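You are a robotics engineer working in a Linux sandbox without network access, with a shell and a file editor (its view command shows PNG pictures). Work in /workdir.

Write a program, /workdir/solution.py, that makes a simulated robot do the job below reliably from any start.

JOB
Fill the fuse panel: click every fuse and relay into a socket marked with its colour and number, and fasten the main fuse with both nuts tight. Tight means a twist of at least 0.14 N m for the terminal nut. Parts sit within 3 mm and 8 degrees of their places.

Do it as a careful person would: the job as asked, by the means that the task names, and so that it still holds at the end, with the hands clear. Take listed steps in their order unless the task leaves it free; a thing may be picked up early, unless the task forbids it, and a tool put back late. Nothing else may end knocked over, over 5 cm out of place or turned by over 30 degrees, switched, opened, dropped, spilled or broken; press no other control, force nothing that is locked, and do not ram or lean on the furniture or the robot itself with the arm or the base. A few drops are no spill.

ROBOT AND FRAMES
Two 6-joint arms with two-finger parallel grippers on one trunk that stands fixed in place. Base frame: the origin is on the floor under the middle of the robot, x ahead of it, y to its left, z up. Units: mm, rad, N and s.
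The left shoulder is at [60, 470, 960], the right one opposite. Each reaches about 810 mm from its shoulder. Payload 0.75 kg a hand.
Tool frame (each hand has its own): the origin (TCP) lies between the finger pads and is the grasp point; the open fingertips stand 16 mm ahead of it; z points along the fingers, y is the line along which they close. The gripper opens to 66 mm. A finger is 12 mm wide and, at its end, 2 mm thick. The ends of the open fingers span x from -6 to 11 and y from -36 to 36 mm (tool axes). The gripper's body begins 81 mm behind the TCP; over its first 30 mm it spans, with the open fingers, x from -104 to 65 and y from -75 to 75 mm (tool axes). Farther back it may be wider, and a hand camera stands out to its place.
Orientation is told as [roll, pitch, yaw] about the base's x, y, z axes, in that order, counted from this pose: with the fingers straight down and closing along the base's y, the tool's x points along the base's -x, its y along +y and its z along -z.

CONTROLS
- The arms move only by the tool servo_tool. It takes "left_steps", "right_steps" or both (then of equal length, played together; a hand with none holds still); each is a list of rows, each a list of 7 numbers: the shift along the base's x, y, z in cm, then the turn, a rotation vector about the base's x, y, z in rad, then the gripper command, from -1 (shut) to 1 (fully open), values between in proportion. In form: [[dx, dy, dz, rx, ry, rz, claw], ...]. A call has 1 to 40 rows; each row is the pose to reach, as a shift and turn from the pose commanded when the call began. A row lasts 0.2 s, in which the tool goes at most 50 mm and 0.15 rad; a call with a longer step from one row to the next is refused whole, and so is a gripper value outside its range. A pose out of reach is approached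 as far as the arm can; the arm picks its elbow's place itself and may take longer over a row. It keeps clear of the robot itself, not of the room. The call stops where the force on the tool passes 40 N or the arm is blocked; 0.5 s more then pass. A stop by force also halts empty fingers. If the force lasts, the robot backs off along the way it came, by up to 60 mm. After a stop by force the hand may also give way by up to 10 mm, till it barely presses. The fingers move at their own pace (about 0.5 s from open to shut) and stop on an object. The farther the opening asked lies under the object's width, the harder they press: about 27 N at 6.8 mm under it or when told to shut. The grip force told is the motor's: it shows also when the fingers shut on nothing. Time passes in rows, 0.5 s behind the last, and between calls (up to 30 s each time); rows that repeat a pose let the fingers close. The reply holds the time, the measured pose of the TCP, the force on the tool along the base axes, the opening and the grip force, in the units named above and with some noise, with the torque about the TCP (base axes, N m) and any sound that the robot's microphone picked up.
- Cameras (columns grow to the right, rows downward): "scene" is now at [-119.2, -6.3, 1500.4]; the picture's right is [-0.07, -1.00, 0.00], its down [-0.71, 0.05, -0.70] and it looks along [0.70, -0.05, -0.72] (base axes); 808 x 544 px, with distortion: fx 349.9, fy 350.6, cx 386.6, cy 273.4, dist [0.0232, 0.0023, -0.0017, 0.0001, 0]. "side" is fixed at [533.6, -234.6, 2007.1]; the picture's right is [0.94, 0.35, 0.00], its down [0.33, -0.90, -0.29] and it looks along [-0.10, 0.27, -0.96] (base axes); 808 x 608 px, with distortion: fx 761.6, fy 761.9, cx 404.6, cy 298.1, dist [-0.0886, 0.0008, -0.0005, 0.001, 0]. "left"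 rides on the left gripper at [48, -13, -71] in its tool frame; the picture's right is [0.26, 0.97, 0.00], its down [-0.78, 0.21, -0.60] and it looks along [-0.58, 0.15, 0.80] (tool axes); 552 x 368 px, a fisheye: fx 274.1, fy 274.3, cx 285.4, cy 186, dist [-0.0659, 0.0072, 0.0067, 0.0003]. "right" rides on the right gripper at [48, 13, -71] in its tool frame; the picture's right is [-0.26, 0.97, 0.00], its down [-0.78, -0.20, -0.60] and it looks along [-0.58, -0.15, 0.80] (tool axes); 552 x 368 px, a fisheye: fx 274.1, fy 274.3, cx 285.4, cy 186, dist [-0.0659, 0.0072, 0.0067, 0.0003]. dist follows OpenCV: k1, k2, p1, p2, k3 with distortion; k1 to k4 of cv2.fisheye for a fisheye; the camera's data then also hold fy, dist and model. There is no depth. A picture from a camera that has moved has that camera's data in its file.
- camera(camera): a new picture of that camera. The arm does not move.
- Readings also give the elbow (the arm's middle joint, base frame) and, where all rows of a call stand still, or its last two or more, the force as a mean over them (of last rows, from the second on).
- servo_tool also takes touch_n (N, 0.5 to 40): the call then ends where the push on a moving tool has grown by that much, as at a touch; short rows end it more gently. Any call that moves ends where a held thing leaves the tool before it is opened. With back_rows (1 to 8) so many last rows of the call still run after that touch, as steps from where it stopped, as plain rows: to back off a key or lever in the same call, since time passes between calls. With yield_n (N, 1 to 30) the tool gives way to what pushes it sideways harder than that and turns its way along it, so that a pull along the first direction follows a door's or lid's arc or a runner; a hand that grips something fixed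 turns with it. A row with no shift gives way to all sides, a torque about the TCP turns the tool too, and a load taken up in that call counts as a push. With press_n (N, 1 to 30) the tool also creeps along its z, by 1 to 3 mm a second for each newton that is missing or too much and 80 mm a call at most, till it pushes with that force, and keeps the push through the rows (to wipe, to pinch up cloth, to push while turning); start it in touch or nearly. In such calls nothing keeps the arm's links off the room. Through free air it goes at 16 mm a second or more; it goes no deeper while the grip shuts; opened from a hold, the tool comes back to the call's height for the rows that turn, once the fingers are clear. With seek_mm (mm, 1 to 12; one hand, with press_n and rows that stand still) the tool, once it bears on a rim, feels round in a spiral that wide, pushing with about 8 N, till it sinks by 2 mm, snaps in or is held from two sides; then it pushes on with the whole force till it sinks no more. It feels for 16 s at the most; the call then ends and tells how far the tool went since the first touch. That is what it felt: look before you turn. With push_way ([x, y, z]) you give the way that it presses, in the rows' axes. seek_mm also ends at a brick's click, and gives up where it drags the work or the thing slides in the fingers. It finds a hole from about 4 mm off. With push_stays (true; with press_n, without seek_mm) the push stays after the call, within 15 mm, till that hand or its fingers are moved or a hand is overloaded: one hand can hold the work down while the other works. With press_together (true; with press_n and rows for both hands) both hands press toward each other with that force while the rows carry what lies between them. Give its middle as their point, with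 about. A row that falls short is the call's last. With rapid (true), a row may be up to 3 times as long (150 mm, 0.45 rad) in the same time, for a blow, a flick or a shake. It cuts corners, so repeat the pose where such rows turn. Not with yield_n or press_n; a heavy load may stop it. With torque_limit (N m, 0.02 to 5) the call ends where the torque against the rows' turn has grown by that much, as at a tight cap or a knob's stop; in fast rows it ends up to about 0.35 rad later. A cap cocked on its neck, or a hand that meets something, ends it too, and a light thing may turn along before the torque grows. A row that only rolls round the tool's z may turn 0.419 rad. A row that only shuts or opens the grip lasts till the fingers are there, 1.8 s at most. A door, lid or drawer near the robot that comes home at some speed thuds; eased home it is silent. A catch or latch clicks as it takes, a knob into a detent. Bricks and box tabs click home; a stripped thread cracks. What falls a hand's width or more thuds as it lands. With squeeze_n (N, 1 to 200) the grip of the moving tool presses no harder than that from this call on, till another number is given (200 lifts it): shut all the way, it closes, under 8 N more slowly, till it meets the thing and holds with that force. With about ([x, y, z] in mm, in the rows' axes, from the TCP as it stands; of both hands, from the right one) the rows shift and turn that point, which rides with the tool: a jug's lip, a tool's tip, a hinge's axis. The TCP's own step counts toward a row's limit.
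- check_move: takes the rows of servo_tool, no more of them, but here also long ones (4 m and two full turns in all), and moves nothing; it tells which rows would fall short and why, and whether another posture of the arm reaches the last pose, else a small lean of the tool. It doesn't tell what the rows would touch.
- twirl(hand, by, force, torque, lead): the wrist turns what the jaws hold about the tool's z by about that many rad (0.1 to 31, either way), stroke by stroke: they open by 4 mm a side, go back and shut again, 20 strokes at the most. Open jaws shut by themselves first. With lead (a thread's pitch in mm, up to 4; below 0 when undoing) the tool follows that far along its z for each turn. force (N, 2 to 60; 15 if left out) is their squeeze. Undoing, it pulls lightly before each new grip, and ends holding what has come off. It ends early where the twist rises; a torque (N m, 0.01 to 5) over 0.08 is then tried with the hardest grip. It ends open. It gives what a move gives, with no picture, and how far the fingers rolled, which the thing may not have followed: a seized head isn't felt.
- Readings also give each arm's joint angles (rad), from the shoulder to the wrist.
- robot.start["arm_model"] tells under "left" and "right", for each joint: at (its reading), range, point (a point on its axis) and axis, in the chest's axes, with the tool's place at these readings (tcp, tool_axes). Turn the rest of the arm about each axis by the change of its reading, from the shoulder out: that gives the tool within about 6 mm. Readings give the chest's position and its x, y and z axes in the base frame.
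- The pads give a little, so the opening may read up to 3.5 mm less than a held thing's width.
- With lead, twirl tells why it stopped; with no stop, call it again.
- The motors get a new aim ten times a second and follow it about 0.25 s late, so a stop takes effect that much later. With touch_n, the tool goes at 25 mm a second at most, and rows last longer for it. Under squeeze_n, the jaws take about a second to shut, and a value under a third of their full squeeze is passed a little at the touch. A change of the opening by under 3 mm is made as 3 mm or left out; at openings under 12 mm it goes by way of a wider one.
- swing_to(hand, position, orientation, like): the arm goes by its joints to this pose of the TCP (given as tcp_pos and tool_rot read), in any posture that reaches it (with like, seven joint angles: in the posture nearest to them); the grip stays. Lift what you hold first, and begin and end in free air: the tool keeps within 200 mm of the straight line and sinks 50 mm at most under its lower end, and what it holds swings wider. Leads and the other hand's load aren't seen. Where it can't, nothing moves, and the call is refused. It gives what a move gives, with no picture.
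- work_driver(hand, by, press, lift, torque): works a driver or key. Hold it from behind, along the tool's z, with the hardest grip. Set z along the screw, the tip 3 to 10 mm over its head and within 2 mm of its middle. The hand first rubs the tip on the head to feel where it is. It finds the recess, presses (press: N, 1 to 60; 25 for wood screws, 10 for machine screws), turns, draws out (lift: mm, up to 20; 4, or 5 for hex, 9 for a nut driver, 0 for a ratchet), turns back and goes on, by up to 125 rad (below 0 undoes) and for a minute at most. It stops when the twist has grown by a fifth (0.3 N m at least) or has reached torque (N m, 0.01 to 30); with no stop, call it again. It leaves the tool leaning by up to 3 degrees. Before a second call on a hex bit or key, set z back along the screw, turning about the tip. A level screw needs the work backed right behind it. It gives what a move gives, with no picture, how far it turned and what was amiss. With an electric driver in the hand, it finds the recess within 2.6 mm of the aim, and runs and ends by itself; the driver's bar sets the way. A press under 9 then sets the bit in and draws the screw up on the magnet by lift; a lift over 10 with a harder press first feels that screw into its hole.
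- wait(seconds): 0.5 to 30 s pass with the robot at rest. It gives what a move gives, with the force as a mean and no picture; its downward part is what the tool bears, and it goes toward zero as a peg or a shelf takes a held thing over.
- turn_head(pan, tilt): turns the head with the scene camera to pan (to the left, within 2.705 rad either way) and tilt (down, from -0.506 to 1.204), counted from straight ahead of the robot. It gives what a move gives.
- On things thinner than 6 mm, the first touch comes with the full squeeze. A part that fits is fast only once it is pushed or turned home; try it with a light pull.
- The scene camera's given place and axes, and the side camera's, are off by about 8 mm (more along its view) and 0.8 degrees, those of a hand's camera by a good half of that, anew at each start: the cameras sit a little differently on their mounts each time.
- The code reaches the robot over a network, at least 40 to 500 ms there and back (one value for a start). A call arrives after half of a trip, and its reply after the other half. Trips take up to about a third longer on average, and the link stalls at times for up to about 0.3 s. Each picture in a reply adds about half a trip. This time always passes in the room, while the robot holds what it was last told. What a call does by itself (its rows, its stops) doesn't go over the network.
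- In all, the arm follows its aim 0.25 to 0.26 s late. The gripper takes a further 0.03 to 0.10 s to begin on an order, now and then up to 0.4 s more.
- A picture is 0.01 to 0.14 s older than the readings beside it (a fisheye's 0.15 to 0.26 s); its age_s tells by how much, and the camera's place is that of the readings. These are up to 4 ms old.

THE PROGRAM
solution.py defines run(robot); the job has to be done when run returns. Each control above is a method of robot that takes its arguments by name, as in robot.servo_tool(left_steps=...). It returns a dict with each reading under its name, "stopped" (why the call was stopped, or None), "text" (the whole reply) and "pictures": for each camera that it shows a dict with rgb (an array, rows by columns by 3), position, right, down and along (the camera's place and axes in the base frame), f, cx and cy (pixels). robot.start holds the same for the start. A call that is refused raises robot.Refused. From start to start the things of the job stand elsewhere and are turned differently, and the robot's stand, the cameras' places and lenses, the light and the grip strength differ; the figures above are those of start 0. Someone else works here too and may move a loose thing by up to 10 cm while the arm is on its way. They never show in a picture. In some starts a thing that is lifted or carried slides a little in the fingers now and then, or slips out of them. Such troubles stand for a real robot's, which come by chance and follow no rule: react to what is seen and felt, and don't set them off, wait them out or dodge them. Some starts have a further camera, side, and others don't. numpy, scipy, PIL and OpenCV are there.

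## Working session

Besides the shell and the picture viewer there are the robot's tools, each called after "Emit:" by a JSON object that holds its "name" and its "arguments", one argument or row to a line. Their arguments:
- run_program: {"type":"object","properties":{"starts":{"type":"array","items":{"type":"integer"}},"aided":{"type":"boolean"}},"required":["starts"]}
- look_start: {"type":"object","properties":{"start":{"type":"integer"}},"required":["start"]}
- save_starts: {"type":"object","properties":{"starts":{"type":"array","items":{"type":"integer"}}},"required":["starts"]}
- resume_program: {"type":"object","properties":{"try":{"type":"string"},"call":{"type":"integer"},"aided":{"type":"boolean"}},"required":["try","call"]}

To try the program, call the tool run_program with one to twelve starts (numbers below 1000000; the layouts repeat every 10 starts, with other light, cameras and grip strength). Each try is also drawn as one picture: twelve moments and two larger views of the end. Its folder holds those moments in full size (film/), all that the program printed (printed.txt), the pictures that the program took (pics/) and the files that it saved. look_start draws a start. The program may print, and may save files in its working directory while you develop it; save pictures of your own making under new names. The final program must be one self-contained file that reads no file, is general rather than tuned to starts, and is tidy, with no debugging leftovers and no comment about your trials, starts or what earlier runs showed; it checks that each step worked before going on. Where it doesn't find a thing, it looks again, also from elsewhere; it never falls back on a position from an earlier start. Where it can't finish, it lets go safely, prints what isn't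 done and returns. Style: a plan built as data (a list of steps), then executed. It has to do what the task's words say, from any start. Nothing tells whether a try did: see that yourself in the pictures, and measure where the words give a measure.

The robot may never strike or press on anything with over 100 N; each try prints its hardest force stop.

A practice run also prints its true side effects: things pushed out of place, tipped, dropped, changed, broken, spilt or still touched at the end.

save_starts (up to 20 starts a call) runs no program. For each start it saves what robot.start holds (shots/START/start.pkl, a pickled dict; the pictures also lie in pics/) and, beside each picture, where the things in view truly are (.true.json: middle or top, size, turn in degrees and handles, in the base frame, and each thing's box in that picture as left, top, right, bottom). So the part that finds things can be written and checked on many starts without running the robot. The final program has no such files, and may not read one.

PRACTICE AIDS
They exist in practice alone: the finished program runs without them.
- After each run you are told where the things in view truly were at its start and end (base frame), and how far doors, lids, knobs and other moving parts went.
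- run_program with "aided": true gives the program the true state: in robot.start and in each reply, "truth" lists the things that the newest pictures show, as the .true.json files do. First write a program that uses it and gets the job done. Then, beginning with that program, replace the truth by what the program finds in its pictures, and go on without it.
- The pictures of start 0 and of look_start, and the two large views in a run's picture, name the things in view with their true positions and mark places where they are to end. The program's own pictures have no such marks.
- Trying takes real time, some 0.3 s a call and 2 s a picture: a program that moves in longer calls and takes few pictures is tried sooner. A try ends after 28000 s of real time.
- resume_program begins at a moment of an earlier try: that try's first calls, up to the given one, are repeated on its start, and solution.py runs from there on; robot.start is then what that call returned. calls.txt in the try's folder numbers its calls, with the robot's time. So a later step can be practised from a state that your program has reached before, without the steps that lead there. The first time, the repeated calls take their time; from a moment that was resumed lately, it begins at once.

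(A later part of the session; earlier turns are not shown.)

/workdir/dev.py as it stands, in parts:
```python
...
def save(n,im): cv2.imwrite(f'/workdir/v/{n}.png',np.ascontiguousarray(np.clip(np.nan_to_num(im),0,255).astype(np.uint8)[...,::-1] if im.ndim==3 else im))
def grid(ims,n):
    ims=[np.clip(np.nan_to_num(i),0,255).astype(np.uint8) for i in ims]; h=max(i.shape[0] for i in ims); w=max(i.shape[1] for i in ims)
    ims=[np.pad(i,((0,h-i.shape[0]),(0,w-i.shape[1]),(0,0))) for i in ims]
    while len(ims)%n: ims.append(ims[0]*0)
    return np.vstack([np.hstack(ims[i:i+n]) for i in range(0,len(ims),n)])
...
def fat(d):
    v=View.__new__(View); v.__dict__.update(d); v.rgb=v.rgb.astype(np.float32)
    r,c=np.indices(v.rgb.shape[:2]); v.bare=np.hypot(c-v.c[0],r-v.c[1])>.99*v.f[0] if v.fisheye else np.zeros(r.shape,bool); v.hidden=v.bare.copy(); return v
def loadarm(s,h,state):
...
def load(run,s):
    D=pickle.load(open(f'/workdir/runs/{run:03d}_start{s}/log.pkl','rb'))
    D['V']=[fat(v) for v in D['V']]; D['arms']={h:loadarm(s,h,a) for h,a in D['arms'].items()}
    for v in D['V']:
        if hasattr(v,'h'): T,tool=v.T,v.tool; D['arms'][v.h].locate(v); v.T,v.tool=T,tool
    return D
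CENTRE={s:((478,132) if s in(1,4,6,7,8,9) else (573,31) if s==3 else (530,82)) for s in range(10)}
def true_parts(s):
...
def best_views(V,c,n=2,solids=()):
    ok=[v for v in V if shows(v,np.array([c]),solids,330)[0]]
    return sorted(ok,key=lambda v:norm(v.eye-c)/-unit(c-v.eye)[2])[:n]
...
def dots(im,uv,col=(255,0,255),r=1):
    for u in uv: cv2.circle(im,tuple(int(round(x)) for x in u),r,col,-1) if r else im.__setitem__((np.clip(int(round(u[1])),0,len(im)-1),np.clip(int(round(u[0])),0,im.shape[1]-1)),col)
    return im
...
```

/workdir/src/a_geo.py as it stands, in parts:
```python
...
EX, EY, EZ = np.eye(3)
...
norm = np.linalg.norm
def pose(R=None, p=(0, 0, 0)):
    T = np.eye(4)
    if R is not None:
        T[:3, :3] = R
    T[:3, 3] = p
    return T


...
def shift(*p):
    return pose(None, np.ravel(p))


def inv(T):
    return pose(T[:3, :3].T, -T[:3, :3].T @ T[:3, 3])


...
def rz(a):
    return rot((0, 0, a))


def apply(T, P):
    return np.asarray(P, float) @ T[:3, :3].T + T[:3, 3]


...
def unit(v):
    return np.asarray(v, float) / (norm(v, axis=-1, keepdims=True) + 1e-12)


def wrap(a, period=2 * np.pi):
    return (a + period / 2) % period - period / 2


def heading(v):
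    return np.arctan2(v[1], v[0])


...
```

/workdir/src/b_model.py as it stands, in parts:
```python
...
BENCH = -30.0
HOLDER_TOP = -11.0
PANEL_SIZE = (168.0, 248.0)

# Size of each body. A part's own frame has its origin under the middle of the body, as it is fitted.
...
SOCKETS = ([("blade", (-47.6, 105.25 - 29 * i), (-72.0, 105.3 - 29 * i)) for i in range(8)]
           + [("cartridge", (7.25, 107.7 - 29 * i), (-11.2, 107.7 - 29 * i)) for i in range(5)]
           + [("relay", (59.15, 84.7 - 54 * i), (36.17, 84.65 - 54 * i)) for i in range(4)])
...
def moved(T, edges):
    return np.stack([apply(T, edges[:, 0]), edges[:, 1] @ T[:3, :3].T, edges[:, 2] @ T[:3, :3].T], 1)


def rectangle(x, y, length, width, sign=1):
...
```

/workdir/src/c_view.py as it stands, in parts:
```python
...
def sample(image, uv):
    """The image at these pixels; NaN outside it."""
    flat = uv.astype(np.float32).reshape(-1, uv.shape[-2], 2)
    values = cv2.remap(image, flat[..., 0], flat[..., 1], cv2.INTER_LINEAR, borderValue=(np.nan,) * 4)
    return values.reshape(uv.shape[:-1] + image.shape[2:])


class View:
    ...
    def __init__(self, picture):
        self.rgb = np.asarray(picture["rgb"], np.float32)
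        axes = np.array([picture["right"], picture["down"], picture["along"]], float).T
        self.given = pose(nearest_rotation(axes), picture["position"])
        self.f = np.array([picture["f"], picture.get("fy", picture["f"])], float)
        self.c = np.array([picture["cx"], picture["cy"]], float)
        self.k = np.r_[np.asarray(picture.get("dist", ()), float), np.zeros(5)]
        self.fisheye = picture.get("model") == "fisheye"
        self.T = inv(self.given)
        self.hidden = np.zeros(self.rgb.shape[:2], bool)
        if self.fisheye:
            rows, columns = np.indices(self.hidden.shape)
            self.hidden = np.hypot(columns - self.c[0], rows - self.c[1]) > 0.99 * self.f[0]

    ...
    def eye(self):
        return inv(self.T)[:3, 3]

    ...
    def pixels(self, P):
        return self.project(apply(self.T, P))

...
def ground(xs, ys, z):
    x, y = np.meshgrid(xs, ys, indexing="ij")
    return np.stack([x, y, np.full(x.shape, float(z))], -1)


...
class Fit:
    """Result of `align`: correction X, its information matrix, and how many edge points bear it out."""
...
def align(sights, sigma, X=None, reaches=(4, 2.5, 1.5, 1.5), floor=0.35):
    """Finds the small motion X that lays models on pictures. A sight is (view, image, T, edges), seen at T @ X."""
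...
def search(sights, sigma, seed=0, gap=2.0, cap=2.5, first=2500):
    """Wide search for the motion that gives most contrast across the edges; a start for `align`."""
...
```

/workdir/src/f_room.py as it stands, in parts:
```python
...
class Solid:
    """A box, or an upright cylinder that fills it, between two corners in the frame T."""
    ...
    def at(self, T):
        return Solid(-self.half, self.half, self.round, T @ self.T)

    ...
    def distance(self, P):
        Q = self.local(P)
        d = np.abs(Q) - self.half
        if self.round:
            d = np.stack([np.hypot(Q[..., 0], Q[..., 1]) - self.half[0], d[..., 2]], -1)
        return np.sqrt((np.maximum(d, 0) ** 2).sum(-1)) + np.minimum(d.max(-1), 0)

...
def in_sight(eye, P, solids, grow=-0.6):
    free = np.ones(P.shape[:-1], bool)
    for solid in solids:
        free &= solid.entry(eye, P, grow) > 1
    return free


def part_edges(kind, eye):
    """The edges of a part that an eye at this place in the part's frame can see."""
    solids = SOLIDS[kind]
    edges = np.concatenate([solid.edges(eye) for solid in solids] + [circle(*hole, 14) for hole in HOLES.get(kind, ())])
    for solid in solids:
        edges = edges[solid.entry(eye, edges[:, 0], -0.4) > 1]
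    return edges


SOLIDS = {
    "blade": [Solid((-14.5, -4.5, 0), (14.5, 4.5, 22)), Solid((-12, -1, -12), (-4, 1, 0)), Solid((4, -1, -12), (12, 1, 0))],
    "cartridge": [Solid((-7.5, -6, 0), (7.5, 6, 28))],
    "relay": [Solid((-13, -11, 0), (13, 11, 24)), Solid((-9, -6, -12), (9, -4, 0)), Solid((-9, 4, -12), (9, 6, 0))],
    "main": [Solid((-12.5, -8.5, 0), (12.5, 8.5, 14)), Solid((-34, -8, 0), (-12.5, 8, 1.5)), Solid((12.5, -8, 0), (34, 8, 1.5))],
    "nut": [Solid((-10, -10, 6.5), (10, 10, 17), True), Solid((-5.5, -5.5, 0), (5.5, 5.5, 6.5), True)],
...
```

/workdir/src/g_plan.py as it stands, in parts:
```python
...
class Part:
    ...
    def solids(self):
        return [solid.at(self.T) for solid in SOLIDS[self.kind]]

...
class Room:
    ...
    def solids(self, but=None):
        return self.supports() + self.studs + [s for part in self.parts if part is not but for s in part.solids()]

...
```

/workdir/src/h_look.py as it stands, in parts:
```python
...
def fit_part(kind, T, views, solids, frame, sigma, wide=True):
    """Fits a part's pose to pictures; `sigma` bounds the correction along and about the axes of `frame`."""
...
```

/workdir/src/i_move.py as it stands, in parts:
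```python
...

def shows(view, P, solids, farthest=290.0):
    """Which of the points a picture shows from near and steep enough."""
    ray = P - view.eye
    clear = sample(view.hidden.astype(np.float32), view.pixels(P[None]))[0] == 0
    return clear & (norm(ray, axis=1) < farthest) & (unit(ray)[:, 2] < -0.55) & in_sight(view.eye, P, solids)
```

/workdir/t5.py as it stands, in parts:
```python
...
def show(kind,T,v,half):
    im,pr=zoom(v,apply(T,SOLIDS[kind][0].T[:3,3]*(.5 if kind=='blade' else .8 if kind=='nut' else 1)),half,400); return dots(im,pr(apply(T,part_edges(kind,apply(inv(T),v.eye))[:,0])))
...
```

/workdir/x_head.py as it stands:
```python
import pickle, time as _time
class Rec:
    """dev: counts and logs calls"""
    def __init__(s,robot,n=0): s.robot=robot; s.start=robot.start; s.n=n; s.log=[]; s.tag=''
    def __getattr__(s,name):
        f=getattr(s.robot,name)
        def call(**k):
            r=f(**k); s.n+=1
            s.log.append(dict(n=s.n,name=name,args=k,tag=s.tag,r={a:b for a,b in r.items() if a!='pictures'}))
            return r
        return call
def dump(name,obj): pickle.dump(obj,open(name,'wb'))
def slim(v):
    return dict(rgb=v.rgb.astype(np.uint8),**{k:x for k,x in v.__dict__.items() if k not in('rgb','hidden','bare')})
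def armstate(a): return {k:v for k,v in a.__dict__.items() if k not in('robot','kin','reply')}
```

View /workdir/v/a.png

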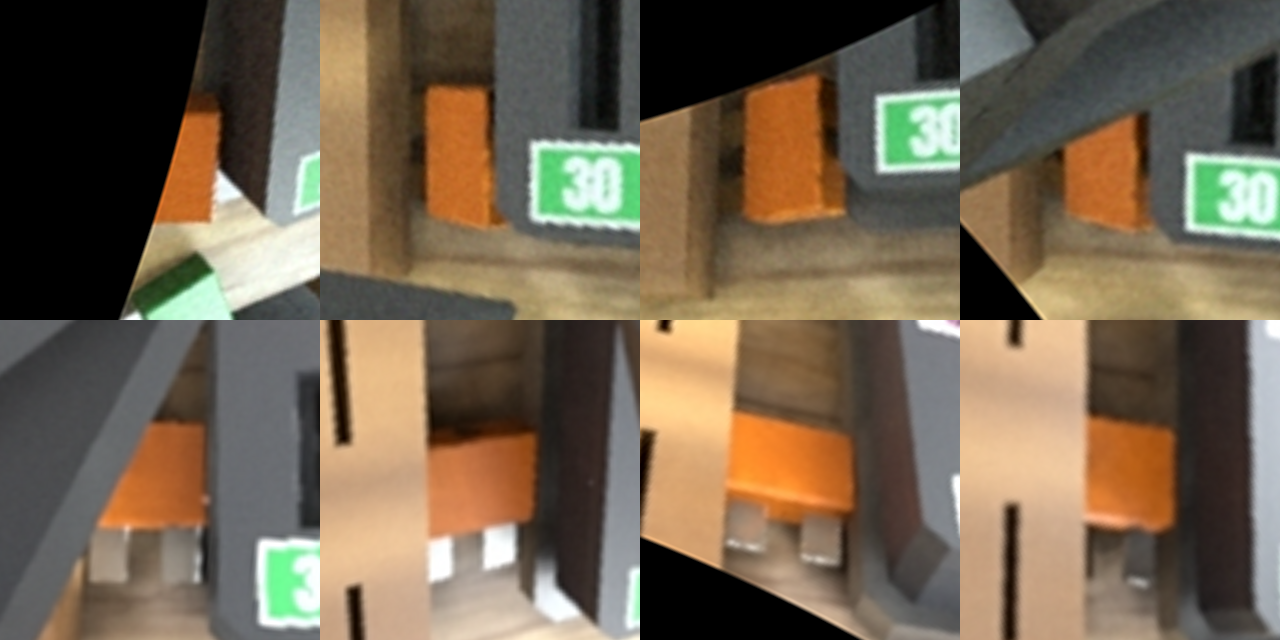

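```bash
cd /workdir; cat > t16.py <<'E'
from dev import *
rng=np.random.default_rng(0)
PAT=np.array([(x,y,0.) for x in(-28,22,78) for y in np.arange(-20,111,10)])
def grey_of(V):
    out=[]
    for v in V:
        ok=shows(v,PAT,[])
        if ok.sum()>10: out.append(np.median(sample(v.rgb,v.pixels(PAT[None]))[0][ok],0))
    return np.median(out,0)
data=[]
for s in range(10):
    D=load(12,s); P,tray=true_parts(s); g={h:grey_of([v for v in D['V'] if v.h==h]) for h in('left','right')}; print(s,g['left'].round(),g['right'].round())
    room=Room(); room.parts=P
    for p in P:
        V=best_views(D['V'],p.middle,2,[room.panel])
        if not V: print('none',p.name); continue
        T,f=fit_part(p.kind,p.T,V,[],shift(p.middle),(5,5,1,.01,.01,.05))
        for v in V:
            for k,name in ((0,p.name),)+(((1,'copper'),(2,'copper')) if p.kind=='main' else ((1,'pin'),(2,'pin')) if p.kind=='blade' else ()):
                so=SOLIDS[p.kind][k]; Q=apply(T@so.T,rng.uniform(-.7,.7,(40,3))*so.half+(0,0,(so.half[2]*.3 if p.kind=='cartridge' else 0)))
                c=sample(v.rgb,v.pixels(Q[None]))[0][shows(v,Q,[room.panel],400)]
                data.append((s,name,c,g[v.h]))
    for v in D['V']:
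        if v.tag!='survey': continue
        for name,Q in(('wood',np.c_[rng.uniform(-130,180,60),rng.uniform(-300,450,60),np.full(60,-30)]),('block',np.c_[rng.uniform(-90,100,20),rng.uniform(165,265,20),np.full(20,-11)]),('tray',apply(tray,np.c_[rng.uniform(-95,95,20),rng.uniform(-60,60,20),np.full(20,-11)]))):
            ok=shows(v,Q,[room.panel])&in_sight(v.eye,Q,[x for p in P for x in p.solids()],6)
            if name=='wood': ok&=(np.abs(Q[:,0])>125)|(Q[:,1]>290)
            data.append((s,name,sample(v.rgb,v.pixels(Q[None]))[0][ok],g[v.h]))
pickle.dump(data,open('col.pkl','wb'))
E
python t16.py
cat > t17.py <<'E'
from dev import *
data=pickle.load(open('col.pkl','rb'))
COL=dict(green=(0,200,0),yellow=(255,255,0),blue=(0,80,255),orange=(255,128,0),red=(255,0,0),pink=(255,120,220),white=(255,255,255),black=(110,110,110),brass=(0,255,255),copper=(160,0,160),pin=(120,160,255),wood=(190,180,140),block=(130,80,40),tray=(130,80,40))
ims=[np.zeros((620,660,3),np.uint8) for _ in range(2)]
for s,name,c,g in sorted(data,key=lambda d:d[1] not in('wood','block','tray')):
    if not len(c): continue
    x=(c/g*g.mean()).astype(np.float32); hsv=cv2.cvtColor(x[None],cv2.COLOR_RGB2HSV)[0]; h=(hsv[:,0]+60)%360-60
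    col=COL[name.split()[0]]
    if name.split()[0] in('green','blue','pink','white','black','pin'):
        dots(ims[1],np.c_[(h+60)/360*660,600-hsv[:,1]*600],col,0)
    if name.split()[0] in('white','black','pin','green','blue'): continue
    dots(ims[0],np.c_[(h+45)/120*660,600-hsv[:,1]*600],col,0)
for h in range(-40,75,10): cv2.putText(ims[0],str(h),(int((h+45)/120*660)-8,615),0,.4,(255,255,255))
for h in range(-60,300,30): cv2.putText(ims[1],str(h),(int((h+60)/360*660)-8,615),0,.4,(255,255,255))
for im in ims:
    for s in range(1,10): cv2.putText(im,'.%d'%s,(0,600-s*60+4),0,.4,(255,255,255))
save('a',grid([cv2.dilate(i,np.ones((2,2))) for i in ims],2))
for n in sorted({d[1] for d in data}):
    v=np.concatenate([c.max(1)/g.mean() for s,name,c,g in data if name==n and len(c)]); print(n,np.percentile(v,[5,25,50,75,95]).round(1),end='; ')
E
python t17.py
```

```text
0 [76. 86. 93.] [78. 78. 79.]
1 [82. 85. 91.] [68. 73. 79.]
2 [74. 76. 78.] [62. 62. 63.]
3 [86. 81. 77.] [81. 75. 73.]
4 [122. 126. 132.] [95. 93. 93.]
5 [ 96. 100. 101.] [ 95.  99. 100.]
6 [ 95. 103. 108.] [89. 93. 96.]
7 [118. 122. 127.] [94. 91. 96.]
8 [102. 102. 104.] [105. 101.  98.]
9 [89. 87. 88.] [89. 89. 92.]
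black main [0.6 0.7 1.1 1.9 2.3]; black relay [0.6 0.9 1.7 2.6 3.3]; block [1.5 1.7 1.9 2.  2.3]; blue blade [1.5 2.1 2.4 2.4 2.5]; blue relay [2.2 2.5 2.7 3.1 3.7]; brass nut [0.5 1.6 1.9 2.1 2.6]; copper [0.9 1.2 1.4 1.7 2.1]; green blade [1.5 1.8 1.8 1.9 2. ]; green cartridge [1.2 1.7 2.4 2.7 3.3]; orange blade [1.8 2.3 2.5 2.7 3.1]; pin [0.9 1.3 1.6 1.9 2.2]; pink cartridge [1.2 1.6 2.2 2.7 3.3]; red blade [2.  2.1 2.4 2.5 2.6]; red cartridge [2.  2.4 2.6 2.9 3.4]; tray [1.2 1.6 1.8 2.  2.3]; white relay [0.8 1.  1.6 2.5 3.4]; wood [1.8 2.1 2.3 2.5 2.9]; yellow blade [2.  2.1 2.5 2.6 2.9]; yellow cartridge [1.2 1.5 2.2 2.7 3.3]; 
```

View /workdir/v/a.png

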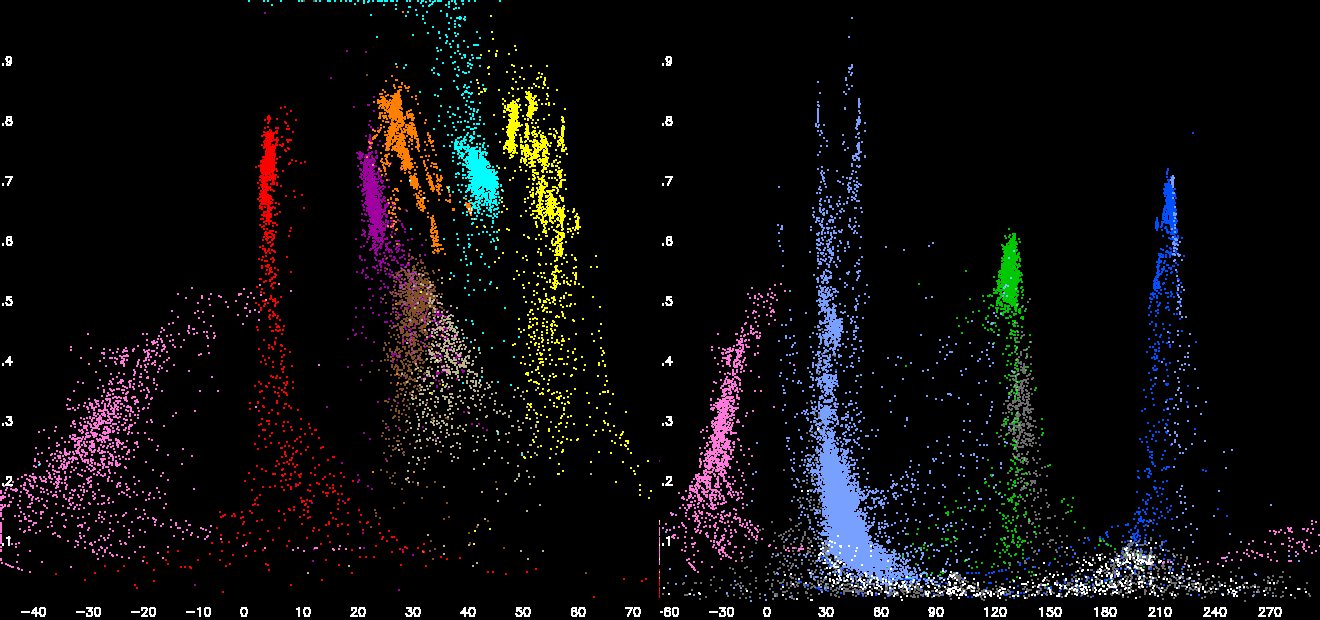

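```bash
cd /workdir; cat > src/h_look.py <<'E'
# ----------------------------------------------------------------------------------------------
# Finding and measuring things in the hand cameras' pictures.
# ----------------------------------------------------------------------------------------------

# Ranges of hue (degrees), saturation and brightness, with the panel's grey taken as neutral and of brightness 1.
ANY = (-999, 999)
COLOURS = {
    "red": ((-8, 14), (0.42, 9), (0.6, 99)), "orange": ((18, 38), (0.61, 9), (1.1, 99)),
    "yellow": ((46, 70), (0.47, 9), (1.0, 99)), "green": ((95, 165), (0.22, 9), (0.6, 99)),
    "blue": ((195, 240), (0.28, 9), (0.7, 99)), "pink": ((-60, -4), (0.15, 0.56), (0.9, 99)),
    "white": (ANY, (-1, 0.2), (1.7, 99)), "black": (ANY, (-1, 0.28), (-1, 1.25)),
    "brass": ((35, 48), (0.6, 9), (0.7, 99)), "copper": ((14, 27), (0.55, 9), (0.6, 2.4)),
    "metal": (ANY, (-1, 0.27), (0.7, 99)),
}
LABEL_COLOURS = ("red", "orange", "yellow", "green", "blue", "pink", "white", "black")
TRIM = {"blade": "metal", "relay": "metal", "main": "copper"}


def seen_values(views, images, P, solids=()):
    """For each picture, the values of an image made from it at these points; NaN where a point does not show."""
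    values = np.array([sample(image, view.pixels(P[None]))[0] for view, image in zip(views, images)])
    values[~np.array([shows(view, P, solids) for view in views])] = np.nan
    return values


def panel_grey(views):
    values = seen_values(views, [view.rgb for view in views], ground((-28, 22, 78), range(-20, 111, 10), 0).reshape(-1, 3))
    return np.nanmedian(values.reshape(-1, 3), 0).astype(np.float32)


def likeness(view, colour):
    """How well each pixel has this colour, from 0 to 1."""
    if colour not in view.likeness:
        hsv = cv2.cvtColor(cv2.GaussianBlur(view.rgb, (0, 0), 0.7) / view.neutral, cv2.COLOR_RGB2HSV)
        hsv[..., 0] = (hsv[..., 0] + 70) % 360 - 70
        low, high = np.array(COLOURS[colour], np.float32).T
        inside = np.minimum(hsv - low, high - hsv) / np.float32([4, 0.08, 0.3])
        view.likeness[colour] = np.clip(0.5 + inside.min(2), 0, 1)
    return view.likeness[colour]


def read_labels(views):
    """The colour that each socket's label has."""
    patch = ground(np.linspace(-5, 5, 7), np.linspace(-9.5, 9.5, 12), 0).reshape(-1, 3)
    P = np.concatenate([patch + (*label, 0) for _, _, label in SOCKETS])
    shares = []
    for colour in LABEL_COLOURS:
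        values = seen_values(views, [likeness(view, colour) for view in views], P).reshape(len(views), len(SOCKETS), -1)
        shares.append(np.nansum(values, (0, 2)) * (0.3 if colour in ("white", "black") else 1))
    return [LABEL_COLOURS[i] for i in np.argmax(shares, 0)]


def find_holder(views, size, others):
    """The pose of a wooden holder of this size that is darker than the bench; None if there is none."""
    xs, ys = np.arange(-170, 220, 3.0), np.arange(-450, 450, 3.0)
    P = ground(xs, ys, HOLDER_TOP).reshape(-1, 3)
    values = seen_values(views, [np.log(view.rgb[..., 1] / view.neutral[1] + 0.1) for view in views], P, others)
    count = np.isfinite(values).sum(0)
    middle = np.take_along_axis(np.sort(values, 0), count[None] // 2, 0)[0]
    known = (count > 0) & np.all([solid.distance(P) > 3 for solid in others], 0)
    level = np.percentile(middle[known], 60)
    dark = np.where(known, np.clip((level - middle) / 0.12 - 1, -1, 1) * (middle > level - 0.9), 0)
    dark = dark.reshape(len(xs), len(ys)).astype(np.float32)
    best = (0.0, None)
    for yaw in np.radians(np.arange(-90, 90, 3)):
        depth = (np.divide(size, 2) - np.abs(ground(*[np.arange(-46, 47) * 3.0] * 2, 0) @ rz(yaw))[..., :2]).min(2)
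        inner, outer = depth > 0, (depth <= 0) & (depth > -15)
        scores = cv2.filter2D(dark, -1, inner / inner.sum() - 0.7 * outer / outer.sum(), borderType=cv2.BORDER_CONSTANT)
        i, j = np.unravel_index(scores.argmax(), scores.shape)
        best = max(best, (scores[i, j], pose(rz(yaw), (xs[i], ys[j], HOLDER_TOP))), key=lambda pair: pair[0])
    return best


def fit_holder(T, size, views, solids, sigma=4.0):
    """Lays the outline of a holder's top on the pictures."""
    edges, sights = rectangle(0, 0, *size), []
    for view in views:
        visible = shows(view, apply(T, edges[:, 0]), solids)
        if visible.sum() > 8:
            sights.append((view, view.colour(1.0), view.T @ T, edges[visible]))
    bounds = (sigma, sigma, 0.01, 1e-4, 1e-4, sigma / 100)
    fit = align(sights, bounds, search(sights, bounds, cap=1.2, first=600), floor=0.15)
    return T @ fit.X, fit


def part_sights(kind, T, views, solids):
    sights = []
    for view in views:
        edges = part_edges(kind, apply(inv(T), view.eye))
        edges = edges[in_sight(view.eye, apply(T, edges[:, 0]), solids)]
        if len(edges):
            sights.append((view, view.colour(), view.T @ T, edges))
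    return sights


def fit_part(kind, T, views, solids, frame, sigma, wide=True):
    """Fits a part's pose to pictures; `sigma` bounds the correction along and about the axes of `frame`."""
    F = inv(T) @ frame
    sights = [(view, image, S @ F, moved(inv(F), edges)) for view, image, S, edges in part_sights(kind, T, views, solids)]
    if not sights:
        return T, Fit(np.eye(4), np.zeros((6, 6)), 0, 0)
    starts = [None] + ([search(sights, sigma, first=1200)] if wide else [])
    fit = max((align(sights, sigma, X, reaches=(3, 2, 1.5, 1.5), floor=0.2) for X in starts), key=lambda fit: fit.good)
    return frame @ fit.X @ inv(frame) @ T, fit


E
python - <<'E'
s=open('/workdir/src/i_move.py').read()
i=s.index('def shows(')
open('/workdir/src/i_move.py','w').write(s[:i])
f=open('/workdir/src/f_room.py').read()
f=f.replace('def part_edges(',s[i:].rstrip()+'\n\n\ndef part_edges(')
open('/workdir/src/f_room.py','w').write(f)
c=open('/workdir/src/c_view.py').read()
c=c.replace('''        self.hidden = np.zeros(self.rgb.shape[:2], bool)
''','''        self.neutral, self.likeness = None, {}
        self.hidden = np.zeros(self.rgb.shape[:2], bool)
''')
open('/workdir/src/c_view.py','w').write(c)
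d=open('/workdir/dev.py').read()
d=d.replace("v.hidden=v.bare.copy(); return v","v.hidden=v.bare.copy(); v.likeness={}; return v")
d=d.replace("    return D\nCENTRE","""    for h in D['arms']:
        V=[v for v in D['V'] if getattr(v,'h',0)==h]
        if V and getattr(V[0],'neutral',None) is None and any(v.tag=='cal' for v in V):
            g=panel_grey([v for v in V if v.tag=='cal'])
            for v in V: v.neutral=g
    return D
CENTRE""")
open('/workdir/dev.py','w').write(d)
h=open('/workdir/x_head.py').read().replace("('rgb','hidden','bare')","('rgb','hidden','bare','likeness')")
open('/workdir/x_head.py','w').write(h)
E
cat > t18.py <<'E'
from dev import *
for s in range(10):
    D=load(12,s); V=D['V']; t=time.time(); L=read_labels([v for v in V if v.tag=='cal']); P,tray=true_parts(s)
    ok=L==['green','yellow','blue','orange','yellow','red','green','orange','pink','yellow','green','pink','red','black','white','blue','black']
    out=[s,ok or L]; room=Room(); S=[v for v in V if v.tag=='survey']; others=[room.panel]
    for size in((205.5,131.6),(208.5,112)):
        sc,T=find_holder([v for v in S if (v.h=='left')==(size[1]<120)],size,others); T2,f=fit_holder(T,size,S,others)
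        out+=['|',round(sc,2),T[:2,3].round(),T2[:2,3].round(1),round(np.degrees(heading(T2[:,0])),1),f.good,f.seen]
        if size[1]>120: out+=[(inv(tray)@T2)[:2,3].round(1),round(np.degrees(heading(tray[:,0])))]
    print(*out,round(time.time()-t,1))
E
python t18.py
```

```text
Traceback (most recent call last):
  File "/workdir/t18.py", line 7, in <module>
    sc,T=find_holder([v for v in S if (v.h=='left')==(size[1]<120)],size,others); T2,f=fit_holder(T,size,S,others)
         ~~~~~~~~~~~^^^^^^^^^^^^^^^^^^^^^^^^^^^^^^^^^^^^^^^^^^^^^^^^^^^^^^^^^^^^
  File "/workdir/src/h_look.py", line 57, in find_holder
    values = seen_values(views, [np.log(view.rgb[..., 1] / view.neutral[1] + 0.1) for view in views], P, others)
  File "/workdir/src/h_look.py", line 21, in seen_values
    values = np.array([sample(image, view.pixels(P[None]))[0] for view, image in zip(views, images)])
                       ~~~~~~^^^^^^^^^^^^^^^^^^^^^^^^^^^^^
  File "/workdir/src/c_view.py", line 8, in sample
    values = cv2.remap(image, flat[..., 0], flat[..., 1], cv2.INTER_LINEAR, borderValue=(np.nan,) * 4)
cv2.error: OpenCV(4.12.0) /io/opencv/modules/imgproc/src/imgwarp.cpp:1713: error: (-215:Assertion failed) dst.cols < SHRT_MAX && dst.rows < SHRT_MAX && src.cols < SHRT_MAX && src.rows < SHRT_MAX in function 'remap'
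```

```bash
cd /workdir; python - <<'E'
c=open('src/c_view.py').read()
c=c.replace('''    flat = uv.astype(np.float32).reshape(-1, uv.shape[-2], 2)
    values = cv2.remap(image, flat[..., 0], flat[..., 1], cv2.INTER_LINEAR, borderValue=(np.nan,) * 4)
    return values.reshape(uv.shape[:-1] + image.shape[2:])''','''    count = uv.size // 2
    rows = np.zeros((count // 256 + 1, 256, 2), np.float32)
    rows.reshape(-1, 2)[:count] = uv.reshape(-1, 2)
    values = cv2.remap(image, rows, None, cv2.INTER_LINEAR, borderValue=(np.nan,) * 4)
    return values.reshape((-1,) + image.shape[2:])[:count].reshape(uv.shape[:-1] + image.shape[2:])''')
open('src/c_view.py','w').write(c)
c=open('src/f_room.py').read()
c=c.replace("view.pixels(P[None]))[0] == 0","view.pixels(P)) == 0").replace("norm(ray, axis=1) < farthest) & (unit(ray)[:, 2]","norm(ray, axis=-1) < farthest) & (unit(ray)[..., 2]")
open('src/f_room.py','w').write(c)
c=open('src/h_look.py').read()
c=c.replace("view.pixels(P[None]))[0] for","view.pixels(P)) for")
open('src/h_look.py','w').write(c)
E
python t18.py
```

```text
0 ['green', 'yellow', 'blue', 'orange', 'yellow', 'red', 'green', 'orange', 'pink', 'yellow', 'green', 'pink', 'red', 'white', 'white', 'blue', 'white'] | 0.81 [ -44. -186.] [ -33.7 -183.1] 83.3 176 475 [-39.4  32.8] -7 | 0.67 [-56. 219.] [-66.1 209.4] -93.2 133 716 4.8
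1 ['green', 'yellow', 'blue', 'orange', 'yellow', 'red', 'green', 'orange', 'pink', 'yellow', 'green', 'pink', 'red', 'white', 'white', 'blue', 'white'] | 0.88 [  46. -204.] [  45.8 -204.5] 9.3 189 700 [ 1.  23.3] 10 | 0.69 [-56. 216.] [-50.1 204.3] -95.4 105 527 4.9
2 ['green', 'yellow', 'blue', 'orange', 'yellow', 'red', 'green', 'orange', 'pink', 'yellow', 'green', 'pink', 'red', 'white', 'white', 'blue', 'white'] | 0.87 [   1. -225.] [   1.7 -224.1] 12.8 357 830 [1.8 1.6] 12 | 0.73 [-47. 225.] [-45.3 220.2] -88.9 143 656 4.9
3 ['green', 'yellow', 'blue', 'orange', 'yellow', 'red', 'green', 'orange', 'pink', 'yellow', 'green', 'pink', 'red', 'white', 'white', 'blue', 'white'] | 0.94 [  -2. -216.] [  -5.8 -237.6] -2.7 308 717 [-6.7  1.1] -3 | 0.76 [-56. 228.] [-58.  216.9] -89.8 133 580 3.9
4 ['green', 'yellow', 'blue', 'orange', 'yellow', 'red', 'green', 'white', 'pink', 'yellow', 'green', 'pink', 'red', 'black', 'white', 'blue', 'white'] | 0.89 [  10. -222.] [  10.3 -222.9] -8.2 480 809 [-1.1  1.6] -8 | 0.66 [ 61. 204.] [ 52.4 199.4] -81.9 121 565 4.4
5 ['green', 'yellow', 'blue', 'orange', 'yellow', 'red', 'green', 'orange', 'pink', 'yellow', 'green', 'pink', 'red', 'white', 'white', 'blue', 'white'] | 0.94 [  -2. -192.] [  -6.2 -189. ] 6.5 247 631 [ 2.  29.6] 7 | 0.55 [-56. 210.] [-44.5 205.3] -90.3 187 593 5.0
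6 ['green', 'yellow', 'blue', 'orange', 'yellow', 'red', 'green', 'white', 'pink', 'yellow', 'green', 'pink', 'red', 'white', 'white', 'blue', 'white'] | 0.83 [  49. -216.] [  58.1 -217.5] 8.4 176 729 [ 0.5 11.9] 8 | 0.48 [-56. 222.] [-45.1 209.9] -88.8 144 547 5.2
7 ['green', 'yellow', 'blue', 'orange', 'yellow', 'red', 'green', 'orange', 'pink', 'yellow', 'green', 'pink', 'red', 'black', 'white', 'blue', 'white'] | 0.88 [  37. -189.] [  35.5 -187.3] -85.4 193 556 [-48.8  37.8] 4 | 0.58 [-20. 264.] [-27.5 269.7] -0.0 172 661 5.1
8 ['green', 'yellow', 'blue', 'orange', 'yellow', 'red', 'green', 'orange', 'pink', 'yellow', 'green', 'pink', 'red', 'black', 'white', 'blue', 'white'] | 0.89 [  25. -198.] [  31.5 -206.8] -0.4 413 752 [-1.5  2.2] 0 | 0.68 [-53. 216.] [-45.2 214.3] -89.6 145 595 5.0
9 ['green', 'yellow', 'blue', 'orange', 'yellow', 'red', 'green', 'orange', 'pink', 'yellow', 'green', 'pink', 'red', 'white', 'white', 'blue', 'white'] | 0.85 [  40. -210.] [  38.4 -205.6] 4.3 182 731 [-0.9 27.9] 5 | 0.72 [ 67. 198.] [ 62.1 189.2] -82.6 97 643 5.0
```

```bash
cd /workdir; cat > t19.py <<'E'
from dev import *
ims=[]; rows=[]
for s in (0,4,6,5):
    D=load(12,s); V=D['V']; C=[v for v in V if v.tag=='cal']; S=[v for v in V if v.tag=='survey']
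    row=[]
    for i in (1,3,5,7,8,9,13,14,15,16):
        P=ground(np.arange(9,-9,-.3),np.arange(14,-14,-.3),0)+(*SOCKETS[i][2],0)
        x=seen_values(C,[v.rgb/v.neutral*85 for v in C],P); row.append(np.nanmedian(x,0))
    rows.append(np.hstack(row))
    P=ground(np.arange(200,-160,-1.5),np.arange(330,-330,-1.5),-11)
    x=seen_values(S,[v.rgb/v.neutral*85 for v in S],P,[Room().panel]); ims.append(np.nanmedian(x,0))
save('a',grid([np.vstack(rows),grid(ims,2)],1))
E
python t19.py 2>/dev/null
```

```text
(no output)
```

View /workdir/v/a.png

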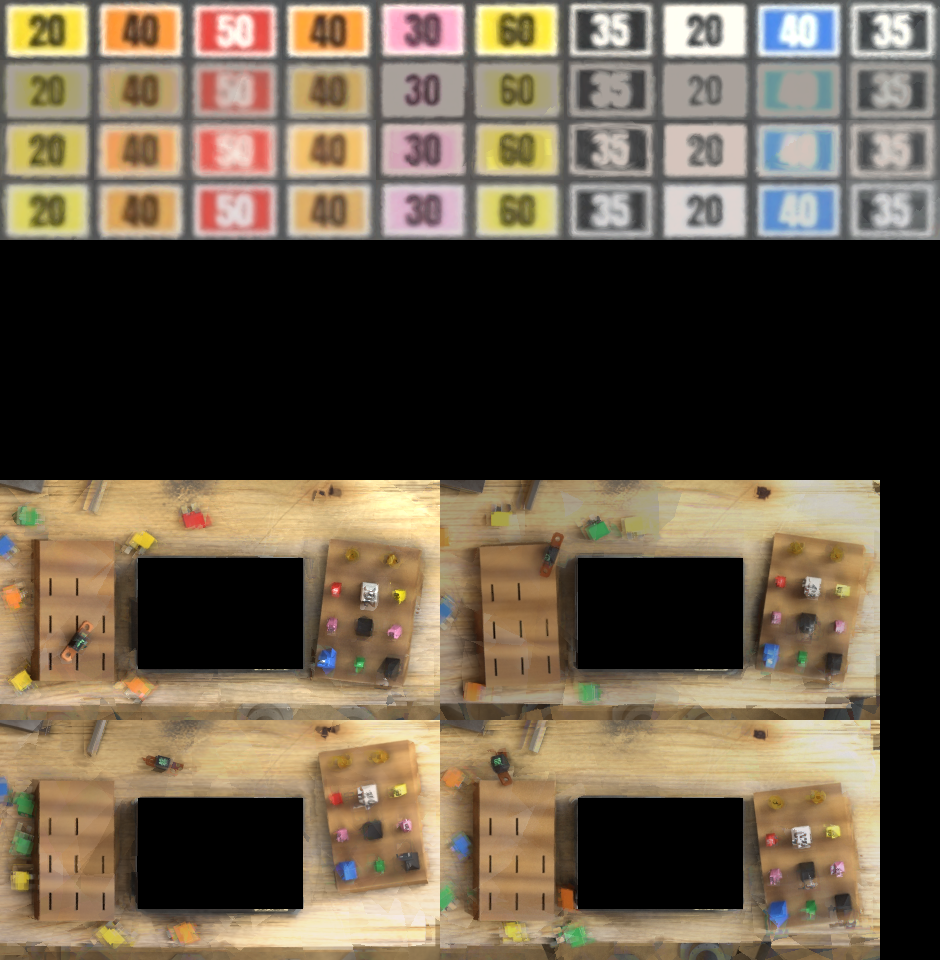

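```bash
cd /workdir; python - <<'E'
c=open('src/h_look.py').read()
i,j=c.index('def read_labels'),c.index('def find_holder')
c=c[:i]+'''def read_labels(views):
    """The colour of each socket's label. Labels outshine the rest, so only pixels that are not clipped tell the hue."""
    patch = ground(np.linspace(-5.5, 5.5, 16), np.linspace(-9.5, 9.5, 26), 0)
    colours = []
    for _, _, label in SOCKETS:
        raw = seen_values(views, [view.rgb for view in views], patch + (*label, 0))
        rgb = raw / np.array([view.neutral for view in views])[:, None, None]
        mean = rgb[raw.max(-1) < 240].mean(0)
        hue, saturation, _ = cv2.cvtColor(mean[None, None], cv2.COLOR_RGB2HSV)[0, 0]
        margin = np.nanmedian(rgb[:, :, [0, 1, -2, -1]])
        DBG.append((hue, saturation, margin, np.nanmedian(rgb)))
        if saturation < 0.12:
            colours.append("white" if margin > np.nanmean(rgb) else "black")
        else:
            colours.append(min(LABEL_HUES, key=lambda colour: abs(wrap(hue - LABEL_HUES[colour], 360))))
    return colours


'''+c[j:]
c=c.replace('LABEL_COLOURS = ("red", "orange", "yellow", "green", "blue", "pink", "white", "black")','LABEL_HUES = {"red": 3, "orange": 29, "yellow": 52, "green": 130, "blue": 212, "pink": 325}\nDBG=[]')
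i,j=c.index('    values = seen_values(views, [np.log(view.rgb[..., 1]'),c.index('    best = (0.0, None)')
c=c[:i]+'''    ratios = [cv2.GaussianBlur(view.rgb + 5, (0, 0), 1.5) / view.neutral for view in views]
    values = seen_values(views, [np.log(rgb[..., 0] / rgb[..., 1]) for rgb in ratios], P, others)
    count = np.isfinite(values).sum(0)
    middle = np.take_along_axis(np.sort(values, 0), count[None] // 2, 0)[0]
    known = (count > 0) & np.all([solid.distance(P) > 3 for solid in others], 0)
    bench, holder = np.percentile(middle[known], (40, 90))
    red = np.where(known, np.clip(4 * (middle - bench) / (holder - bench) - 2, -1, 1), -0.3)
    red = red.reshape(len(xs), len(ys)).astype(np.float32)
'''+c[j:].replace('filter2D(dark','filter2D(red')
c=c.replace('that is darker than the bench; None if there is none.','that is redder than the bench, with a score.')
open('src/h_look.py','w').write(c)
E
cat >> t18.py <<'E'
x=np.array(DBG).reshape(10,17,4); x[...,0]=(x[...,0]+70)%360-70
for k in range(4): print(x[...,k].min(0).round(2 if k else 0)); print(x[...,k].max(0).round(2 if k else 0))
E
python t18.py
```

```text
0 True | 0.99 [   1. -222.] [   2.4 -217.9] -6.9 379 760 [0.6 2.6] -7 | 0.94 [  4. 213.] [  3.9 215.1] -0.1 519 667 2.5
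1 True | 0.92 [  49. -228.] [  48.2 -226.8] 9.6 331 700 [-0.5  0.9] 10 | 0.95 [  4. 207.] [  4.2 215.4] -0.1 438 543 1.9
2 True | 1.08 [   1. -225.] [   1.9 -224.1] 12.9 350 825 [1.9 1.6] 12 | 0.99 [  7. 210.] [  4.3 215.2] -0.2 344 629 1.8
3 True | 0.96 [  -5. -240.] [  -5.8 -237.6] -2.7 332 813 [-6.7  1.1] -3 | 1.05 [  4. 216.] [  4.5 215.2] -0.0 473 611 2.0
4 True | 0.91 [  13. -219.] [  10.4 -222.9] -8.2 487 807 [-1.1  1.6] -8 | 0.92 [ -2. 240.] [ -2.9 228.2] 2.6 269 574 2.2
5 True | 0.94 [   4. -225.] [  -3.  -216.4] 6.7 389 649 [1.8 2. ] 7 | 0.91 [  4. 240.] [  4.2 232.3] -0.6 270 690 2.3
6 True | 0.93 [  58. -231.] [  58.8 -228. ] 8.6 260 738 [-0.3  1.3] 8 | 0.95 [  7. 228.] [  4.9 215.4] -0.0 330 587 2.3
7 True | 0.85 [  91. -222.] [  85.  -219.8] 4.3 306 694 [-1.7  1.9] 4 | 0.89 [  1. 246.] [  4.4 232.8] -0.2 281 720 2.2
8 True | 0.95 [  31. -207.] [  31.5 -206.8] -0.4 434 795 [-1.5  2.2] 0 | 0.9 [  4. 240.] [  4.4 233.4] -0.2 350 744 2.4
9 True | 0.94 [  40. -240.] [  40.7 -230.7] 5.1 353 717 [-0.7  2.7] 5 | 0.89 [  4. 231.] [  4.4 230.7] 0.2 320 774 2.3
[125.  50. 211.  27.  51.   3. 130.  27. -33.  50. 128. -35.   3.  27.  28. 207.  29.]
[133.  56. 218.  36.  56.   6. 135.  36. -18.  56. 133. -22.   6. 201. 210. 218. 207.]
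[0.26 0.46 0.31 0.45 0.42 0.41 0.28 0.43 0.16 0.42 0.27 0.15 0.43 0.01 0.   0.27 0.  ]
[0.44 0.66 0.49 0.66 0.66 0.55 0.45 0.61 0.32 0.65 0.41 0.31 0.56 0.06 0.06 0.51 0.04]
[1.39 1.9  1.63 1.9  1.98 1.14 1.45 1.94 1.9  1.9  1.44 2.01 1.11 0.78 1.98 1.71 0.96]
[1.64 2.98 1.83 2.05 3.   1.44 1.82 2.32 2.64 2.87 1.6  2.67 1.47 1.   3.21 1.96 1.22]
[1.81 1.58 1.83 1.35 1.56 1.88 1.86 1.4  1.82 1.51 1.83 1.83 1.84 1.34 1.83 1.84 1.56]
[2.36 1.85 2.67 1.52 1.77 2.64 2.47 1.78 2.11 1.61 2.34 2.16 2.55 1.67 2.83 2.74 1.85]
```

```bash
cd /workdir; python - <<'E'
c=open('src/h_look.py').read()
c=c.replace('''        margin = np.nanmedian(rgb[:, :, [0, 1, -2, -1]])
        DBG.append((hue, saturation, margin, np.nanmedian(rgb)))
        if saturation < 0.12:
            colours.append("white" if margin > np.nanmean(rgb) else "black")''','''        if saturation < 0.1:
            colours.append("white" if np.nanmedian(rgb[:, :, [0, 1, -2, -1]]) > 1.55 else "black")''').replace('\nDBG=[]','')
i,j=c.index('def fit_holder'),c.index('def part_sights')
c=c[:i]+'''def fit_holder(T, size, views, solids):
    """Lays the outline of a holder's top on the pictures, from a place that may be two centimetres off."""
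    edges, sights = rectangle(0, 0, *size), []
    for view in views:
        visible = shows(view, apply(T, edges[:, 0]), solids)
        if visible.sum() > 8:
            sights.append((view, view.colour(0.8), view.T @ T, edges[visible]))
    X, sigma = np.eye(4), (30, 30, 0.01, 1e-4, 1e-4, 0.3)
    for way in (EY, EX, EY):
        fit = max((align(sights, sigma, X @ shift(way * d), (5, 3, 1.5), 0.15) for d in range(-21, 22, 7)),
                  key=lambda fit: fit.good)
        X = fit.X
    return T @ X, fit


'''+c[j:]
open('src/h_look.py','w').write(c)
E
sed -i '/^x=np.array(DBG)/,$d' t18.py; python t18.py
```

```text
0 True | 0.99 [   1. -222.] [   2.3 -217.9] -6.9 376 762 [0.6 2.6] -7 | 0.94 [  4. 213.] [  3.9 215.1] -0.1 528 667 2.7
1 True | 0.92 [  49. -228.] [  48.1 -226.8] 9.5 328 701 [-0.6  1. ] 10 | 0.95 [  4. 207.] [  4.2 215.4] -0.1 432 543 2.1
2 True | 1.08 [   1. -225.] [ -10.9 -226.9] 13.0 324 788 [-11.1   1.4] 12 | 0.99 [  7. 210.] [  4.3 215.1] -0.2 351 629 2.1
3 True | 0.96 [  -5. -240.] [  -6.  -237.6] -2.7 334 813 [-6.9  1. ] -3 | 1.05 [  4. 216.] [  4.5 215.2] 0.0 487 611 1.9
4 True | 0.91 [  13. -219.] [  10.3 -223. ] -8.2 481 806 [-1.2  1.6] -8 | 0.92 [ -2. 240.] [ -1.9 210.6] 2.6 432 546 1.9
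5 True | 0.94 [   4. -225.] [  -7.7 -235.5] 16.8 148 646 [ -5.2 -16.3] 7 | 0.91 [  4. 240.] [  4.3 215.1] -0.2 502 657 1.9
6 True | 0.93 [  58. -231.] [  57.5 -228.2] 8.0 249 737 [-1.6  1.3] 8 | 0.95 [  7. 228.] [  4.8 215.4] 0.0 338 588 2.0
7 True | 0.85 [  91. -222.] [  70.  -211.8] -4.3 159 638 [-16.1  10.9] 4 | 0.89 [  1. 246.] [  4.3 215.3] -0.1 569 693 2.0
8 True | 0.95 [  31. -207.] [  31.5 -206.9] -0.4 455 794 [-1.5  2.1] 0 | 0.9 [  4. 240.] [  4.5 215.3] 0.0 549 712 2.1
9 True | 0.94 [  40. -240.] [  40.7 -230.7] 5.2 364 718 [-0.8  2.7] 5 | 0.89 [  4. 231.] [  4.7 215.2] 0.0 612 755 1.9
```

```bash
cd /workdir; python - <<'E'
c=open('src/h_look.py').read()
i,j=c.index('def find_holder'),c.index('def part_sights')
c=c[:i]+'''def find_holder(views, sign, others):
    """The wooden holder on one side of the panel: a rectangle with clear edges that is redder than the bench."""
    xs, ys = np.arange(-170, 230, 2.0), np.arange(-200, 200, 2.0) + 270 * sign
    P = ground(xs, ys, HOLDER_TOP)
    values = seen_values(views, [np.log(cv2.GaussianBlur(view.rgb + 5, (0, 0), 1) / view.neutral) for view in views], P, others)
    top = np.take_along_axis(np.sort(values, 0), np.isfinite(values).sum(0)[None] // 2, 0)[0]
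    redness = top[..., 0] - top[..., 1]
    bench, wood = np.nanpercentile(redness, (40, 90))
    red = np.nan_to_num(np.clip(4 * (redness - bench) / (wood - bench) - 2, -1, 1), nan=-0.5).astype(np.float32)
    slopes = np.nan_to_num(np.stack(np.gradient(top, axis=(0, 1)), -1))
    best = (0.0, None, None)
    for size, yaw in itertools.product(HOLDER_SIZES, np.radians(np.arange(-90, 90, 2))):
        depth = np.divide(size, 2) - np.abs(ground(*[np.arange(-62, 63) * 2.0] * 2, 0) @ rz(yaw))[..., :2]
        inner = depth.min(2) > 0
        scores = cv2.filter2D(red, -1, inner / inner.sum(), borderType=cv2.BORDER_CONSTANT)
        if scores.max() + 1.5 > best[0]:
            for k in (0, 1):
                side = np.clip(1 - np.abs(depth[..., k]) / 2.5, 0, 1) * (depth[..., 1 - k] > 0)
                contrast = np.minimum(norm(slopes @ rz(yaw)[:2, k], axis=2) / 0.15, 1).astype(np.float32)
                scores += cv2.filter2D(contrast, -1, side / side.sum(), borderType=cv2.BORDER_CONSTANT)
        i, j = np.unravel_index(scores.argmax(), scores.shape)
        if scores[i, j] > best[0]:
            best = (scores[i, j], size, pose(rz(yaw), P[i, j]))
    score, size, T = best
    DBG.append(score)
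    if score < 1.2:
        return None
    return fit_holder(Solid((-size[0] / 2, -size[1] / 2, BENCH - HOLDER_TOP), (size[0] / 2, size[1] / 2, 0), T=T), views, others)
DBG=[]

def fit_holder(holder, views, others):
    """The holder with the outline of its top laid on the pictures."""
    T, edges, sights = holder.T @ shift(0, 0, holder.half[2]), rectangle(0, 0, *2 * holder.half[:2]), []
    for view in views:
        visible = shows(view, apply(T, edges[:, 0]), others)
        if visible.sum() > 8:
            sights.append((view, view.colour(0.8), view.T @ T, edges[visible]))
    if not sights:
        return holder
    return holder.at(T @ align(sights, (1.5, 1.5, 0.01, 1e-4, 1e-4, 0.015), floor=0.2).X @ inv(T))


'''+c[j:]
open('src/h_look.py','w').write(c)
c=open('src/b_model.py').read()
c=c.replace("PANEL_SIZE = (168.0, 248.0)","PANEL_SIZE = (168.0, 248.0)\nHOLDER_SIZES = ((208.5, 112.0), (205.5, 131.6))")
open('src/b_model.py','w').write(c)
E
cat > t18.py <<'E'
from dev import *
for s in range(10):
    D=load(12,s); V=D['V']; t=time.time(); P,tray=true_parts(s)
    out=[s]; room=Room(); S=[v for v in V if v.tag=='survey']; others=[room.panel]
    for sign in(-1,1):
        H=find_holder([v for v in S if (v.h=='left')==(sign>0)],sign,others)
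        out+=['|',round(DBG[-1],2),H.half[1],H.T[:2,3].round(1),round(np.degrees(heading(H.T[:,0])),1)]
        if sign<0: out+=[(inv(tray)@H.T)[:2,3].round(1),round(np.degrees(heading(tray[:,0])))]
    print(*out,round(time.time()-t,1))
E
python t18.py
```

```text
0 | 2.06 65.8 [   2.3 -217.8] -6.9 [0.6 2.7] -7 | 2.05 56.0 [  3.9 215.1] -0.1 3.6
1 | 2.05 56.0 [  45.4 -216.4] 9.5 [-1.5 11.6] 10 | 2.21 56.0 [  4.2 215.4] -0.1 3.1
2 | 1.93 65.8 [   1.8 -224. ] 12.8 [1.9 1.6] 12 | 2.15 56.0 [  4.3 215.1] -0.1 3.9
3 | 1.95 56.0 [  -6.  -227.2] -2.7 [-7.5 11.5] -3 | 2.4 56.0 [  4.5 215.2] 0.0 3.2
4 | 2.09 56.0 [  11.3 -212.4] -8.2 [-1.7 12.2] -8 | 2.44 56.0 [ -1.8 210.6] 2.6 3.9
5 | 2.01 65.8 [  -3.1 -216.3] 6.6 [1.8 2.1] 7 | 2.3 56.0 [  4.  215.3] -0.2 3.2
6 | 2.0 65.8 [  59.1 -227.6] 8.9 [0.1 1.7] 8 | 2.14 56.0 [  4.7 215.4] -0.0 4.8
7 | 2.05 65.8 [  85.  -219.6] 4.5 [-1.7  2.1] 4 | 2.27 56.0 [  4.5 215.3] -0.1 5.2
8 | 2.13 65.8 [  31.5 -206.7] -0.4 [-1.5  2.3] 0 | 2.19 56.0 [  4.8 215.4] 0.0 4.0
9 | 2.03 56.0 [  39.2 -220. ] 5.1 [-1.3 13.4] 5 | 2.23 56.0 [  4.8 215.2] -0.0 4.5
```

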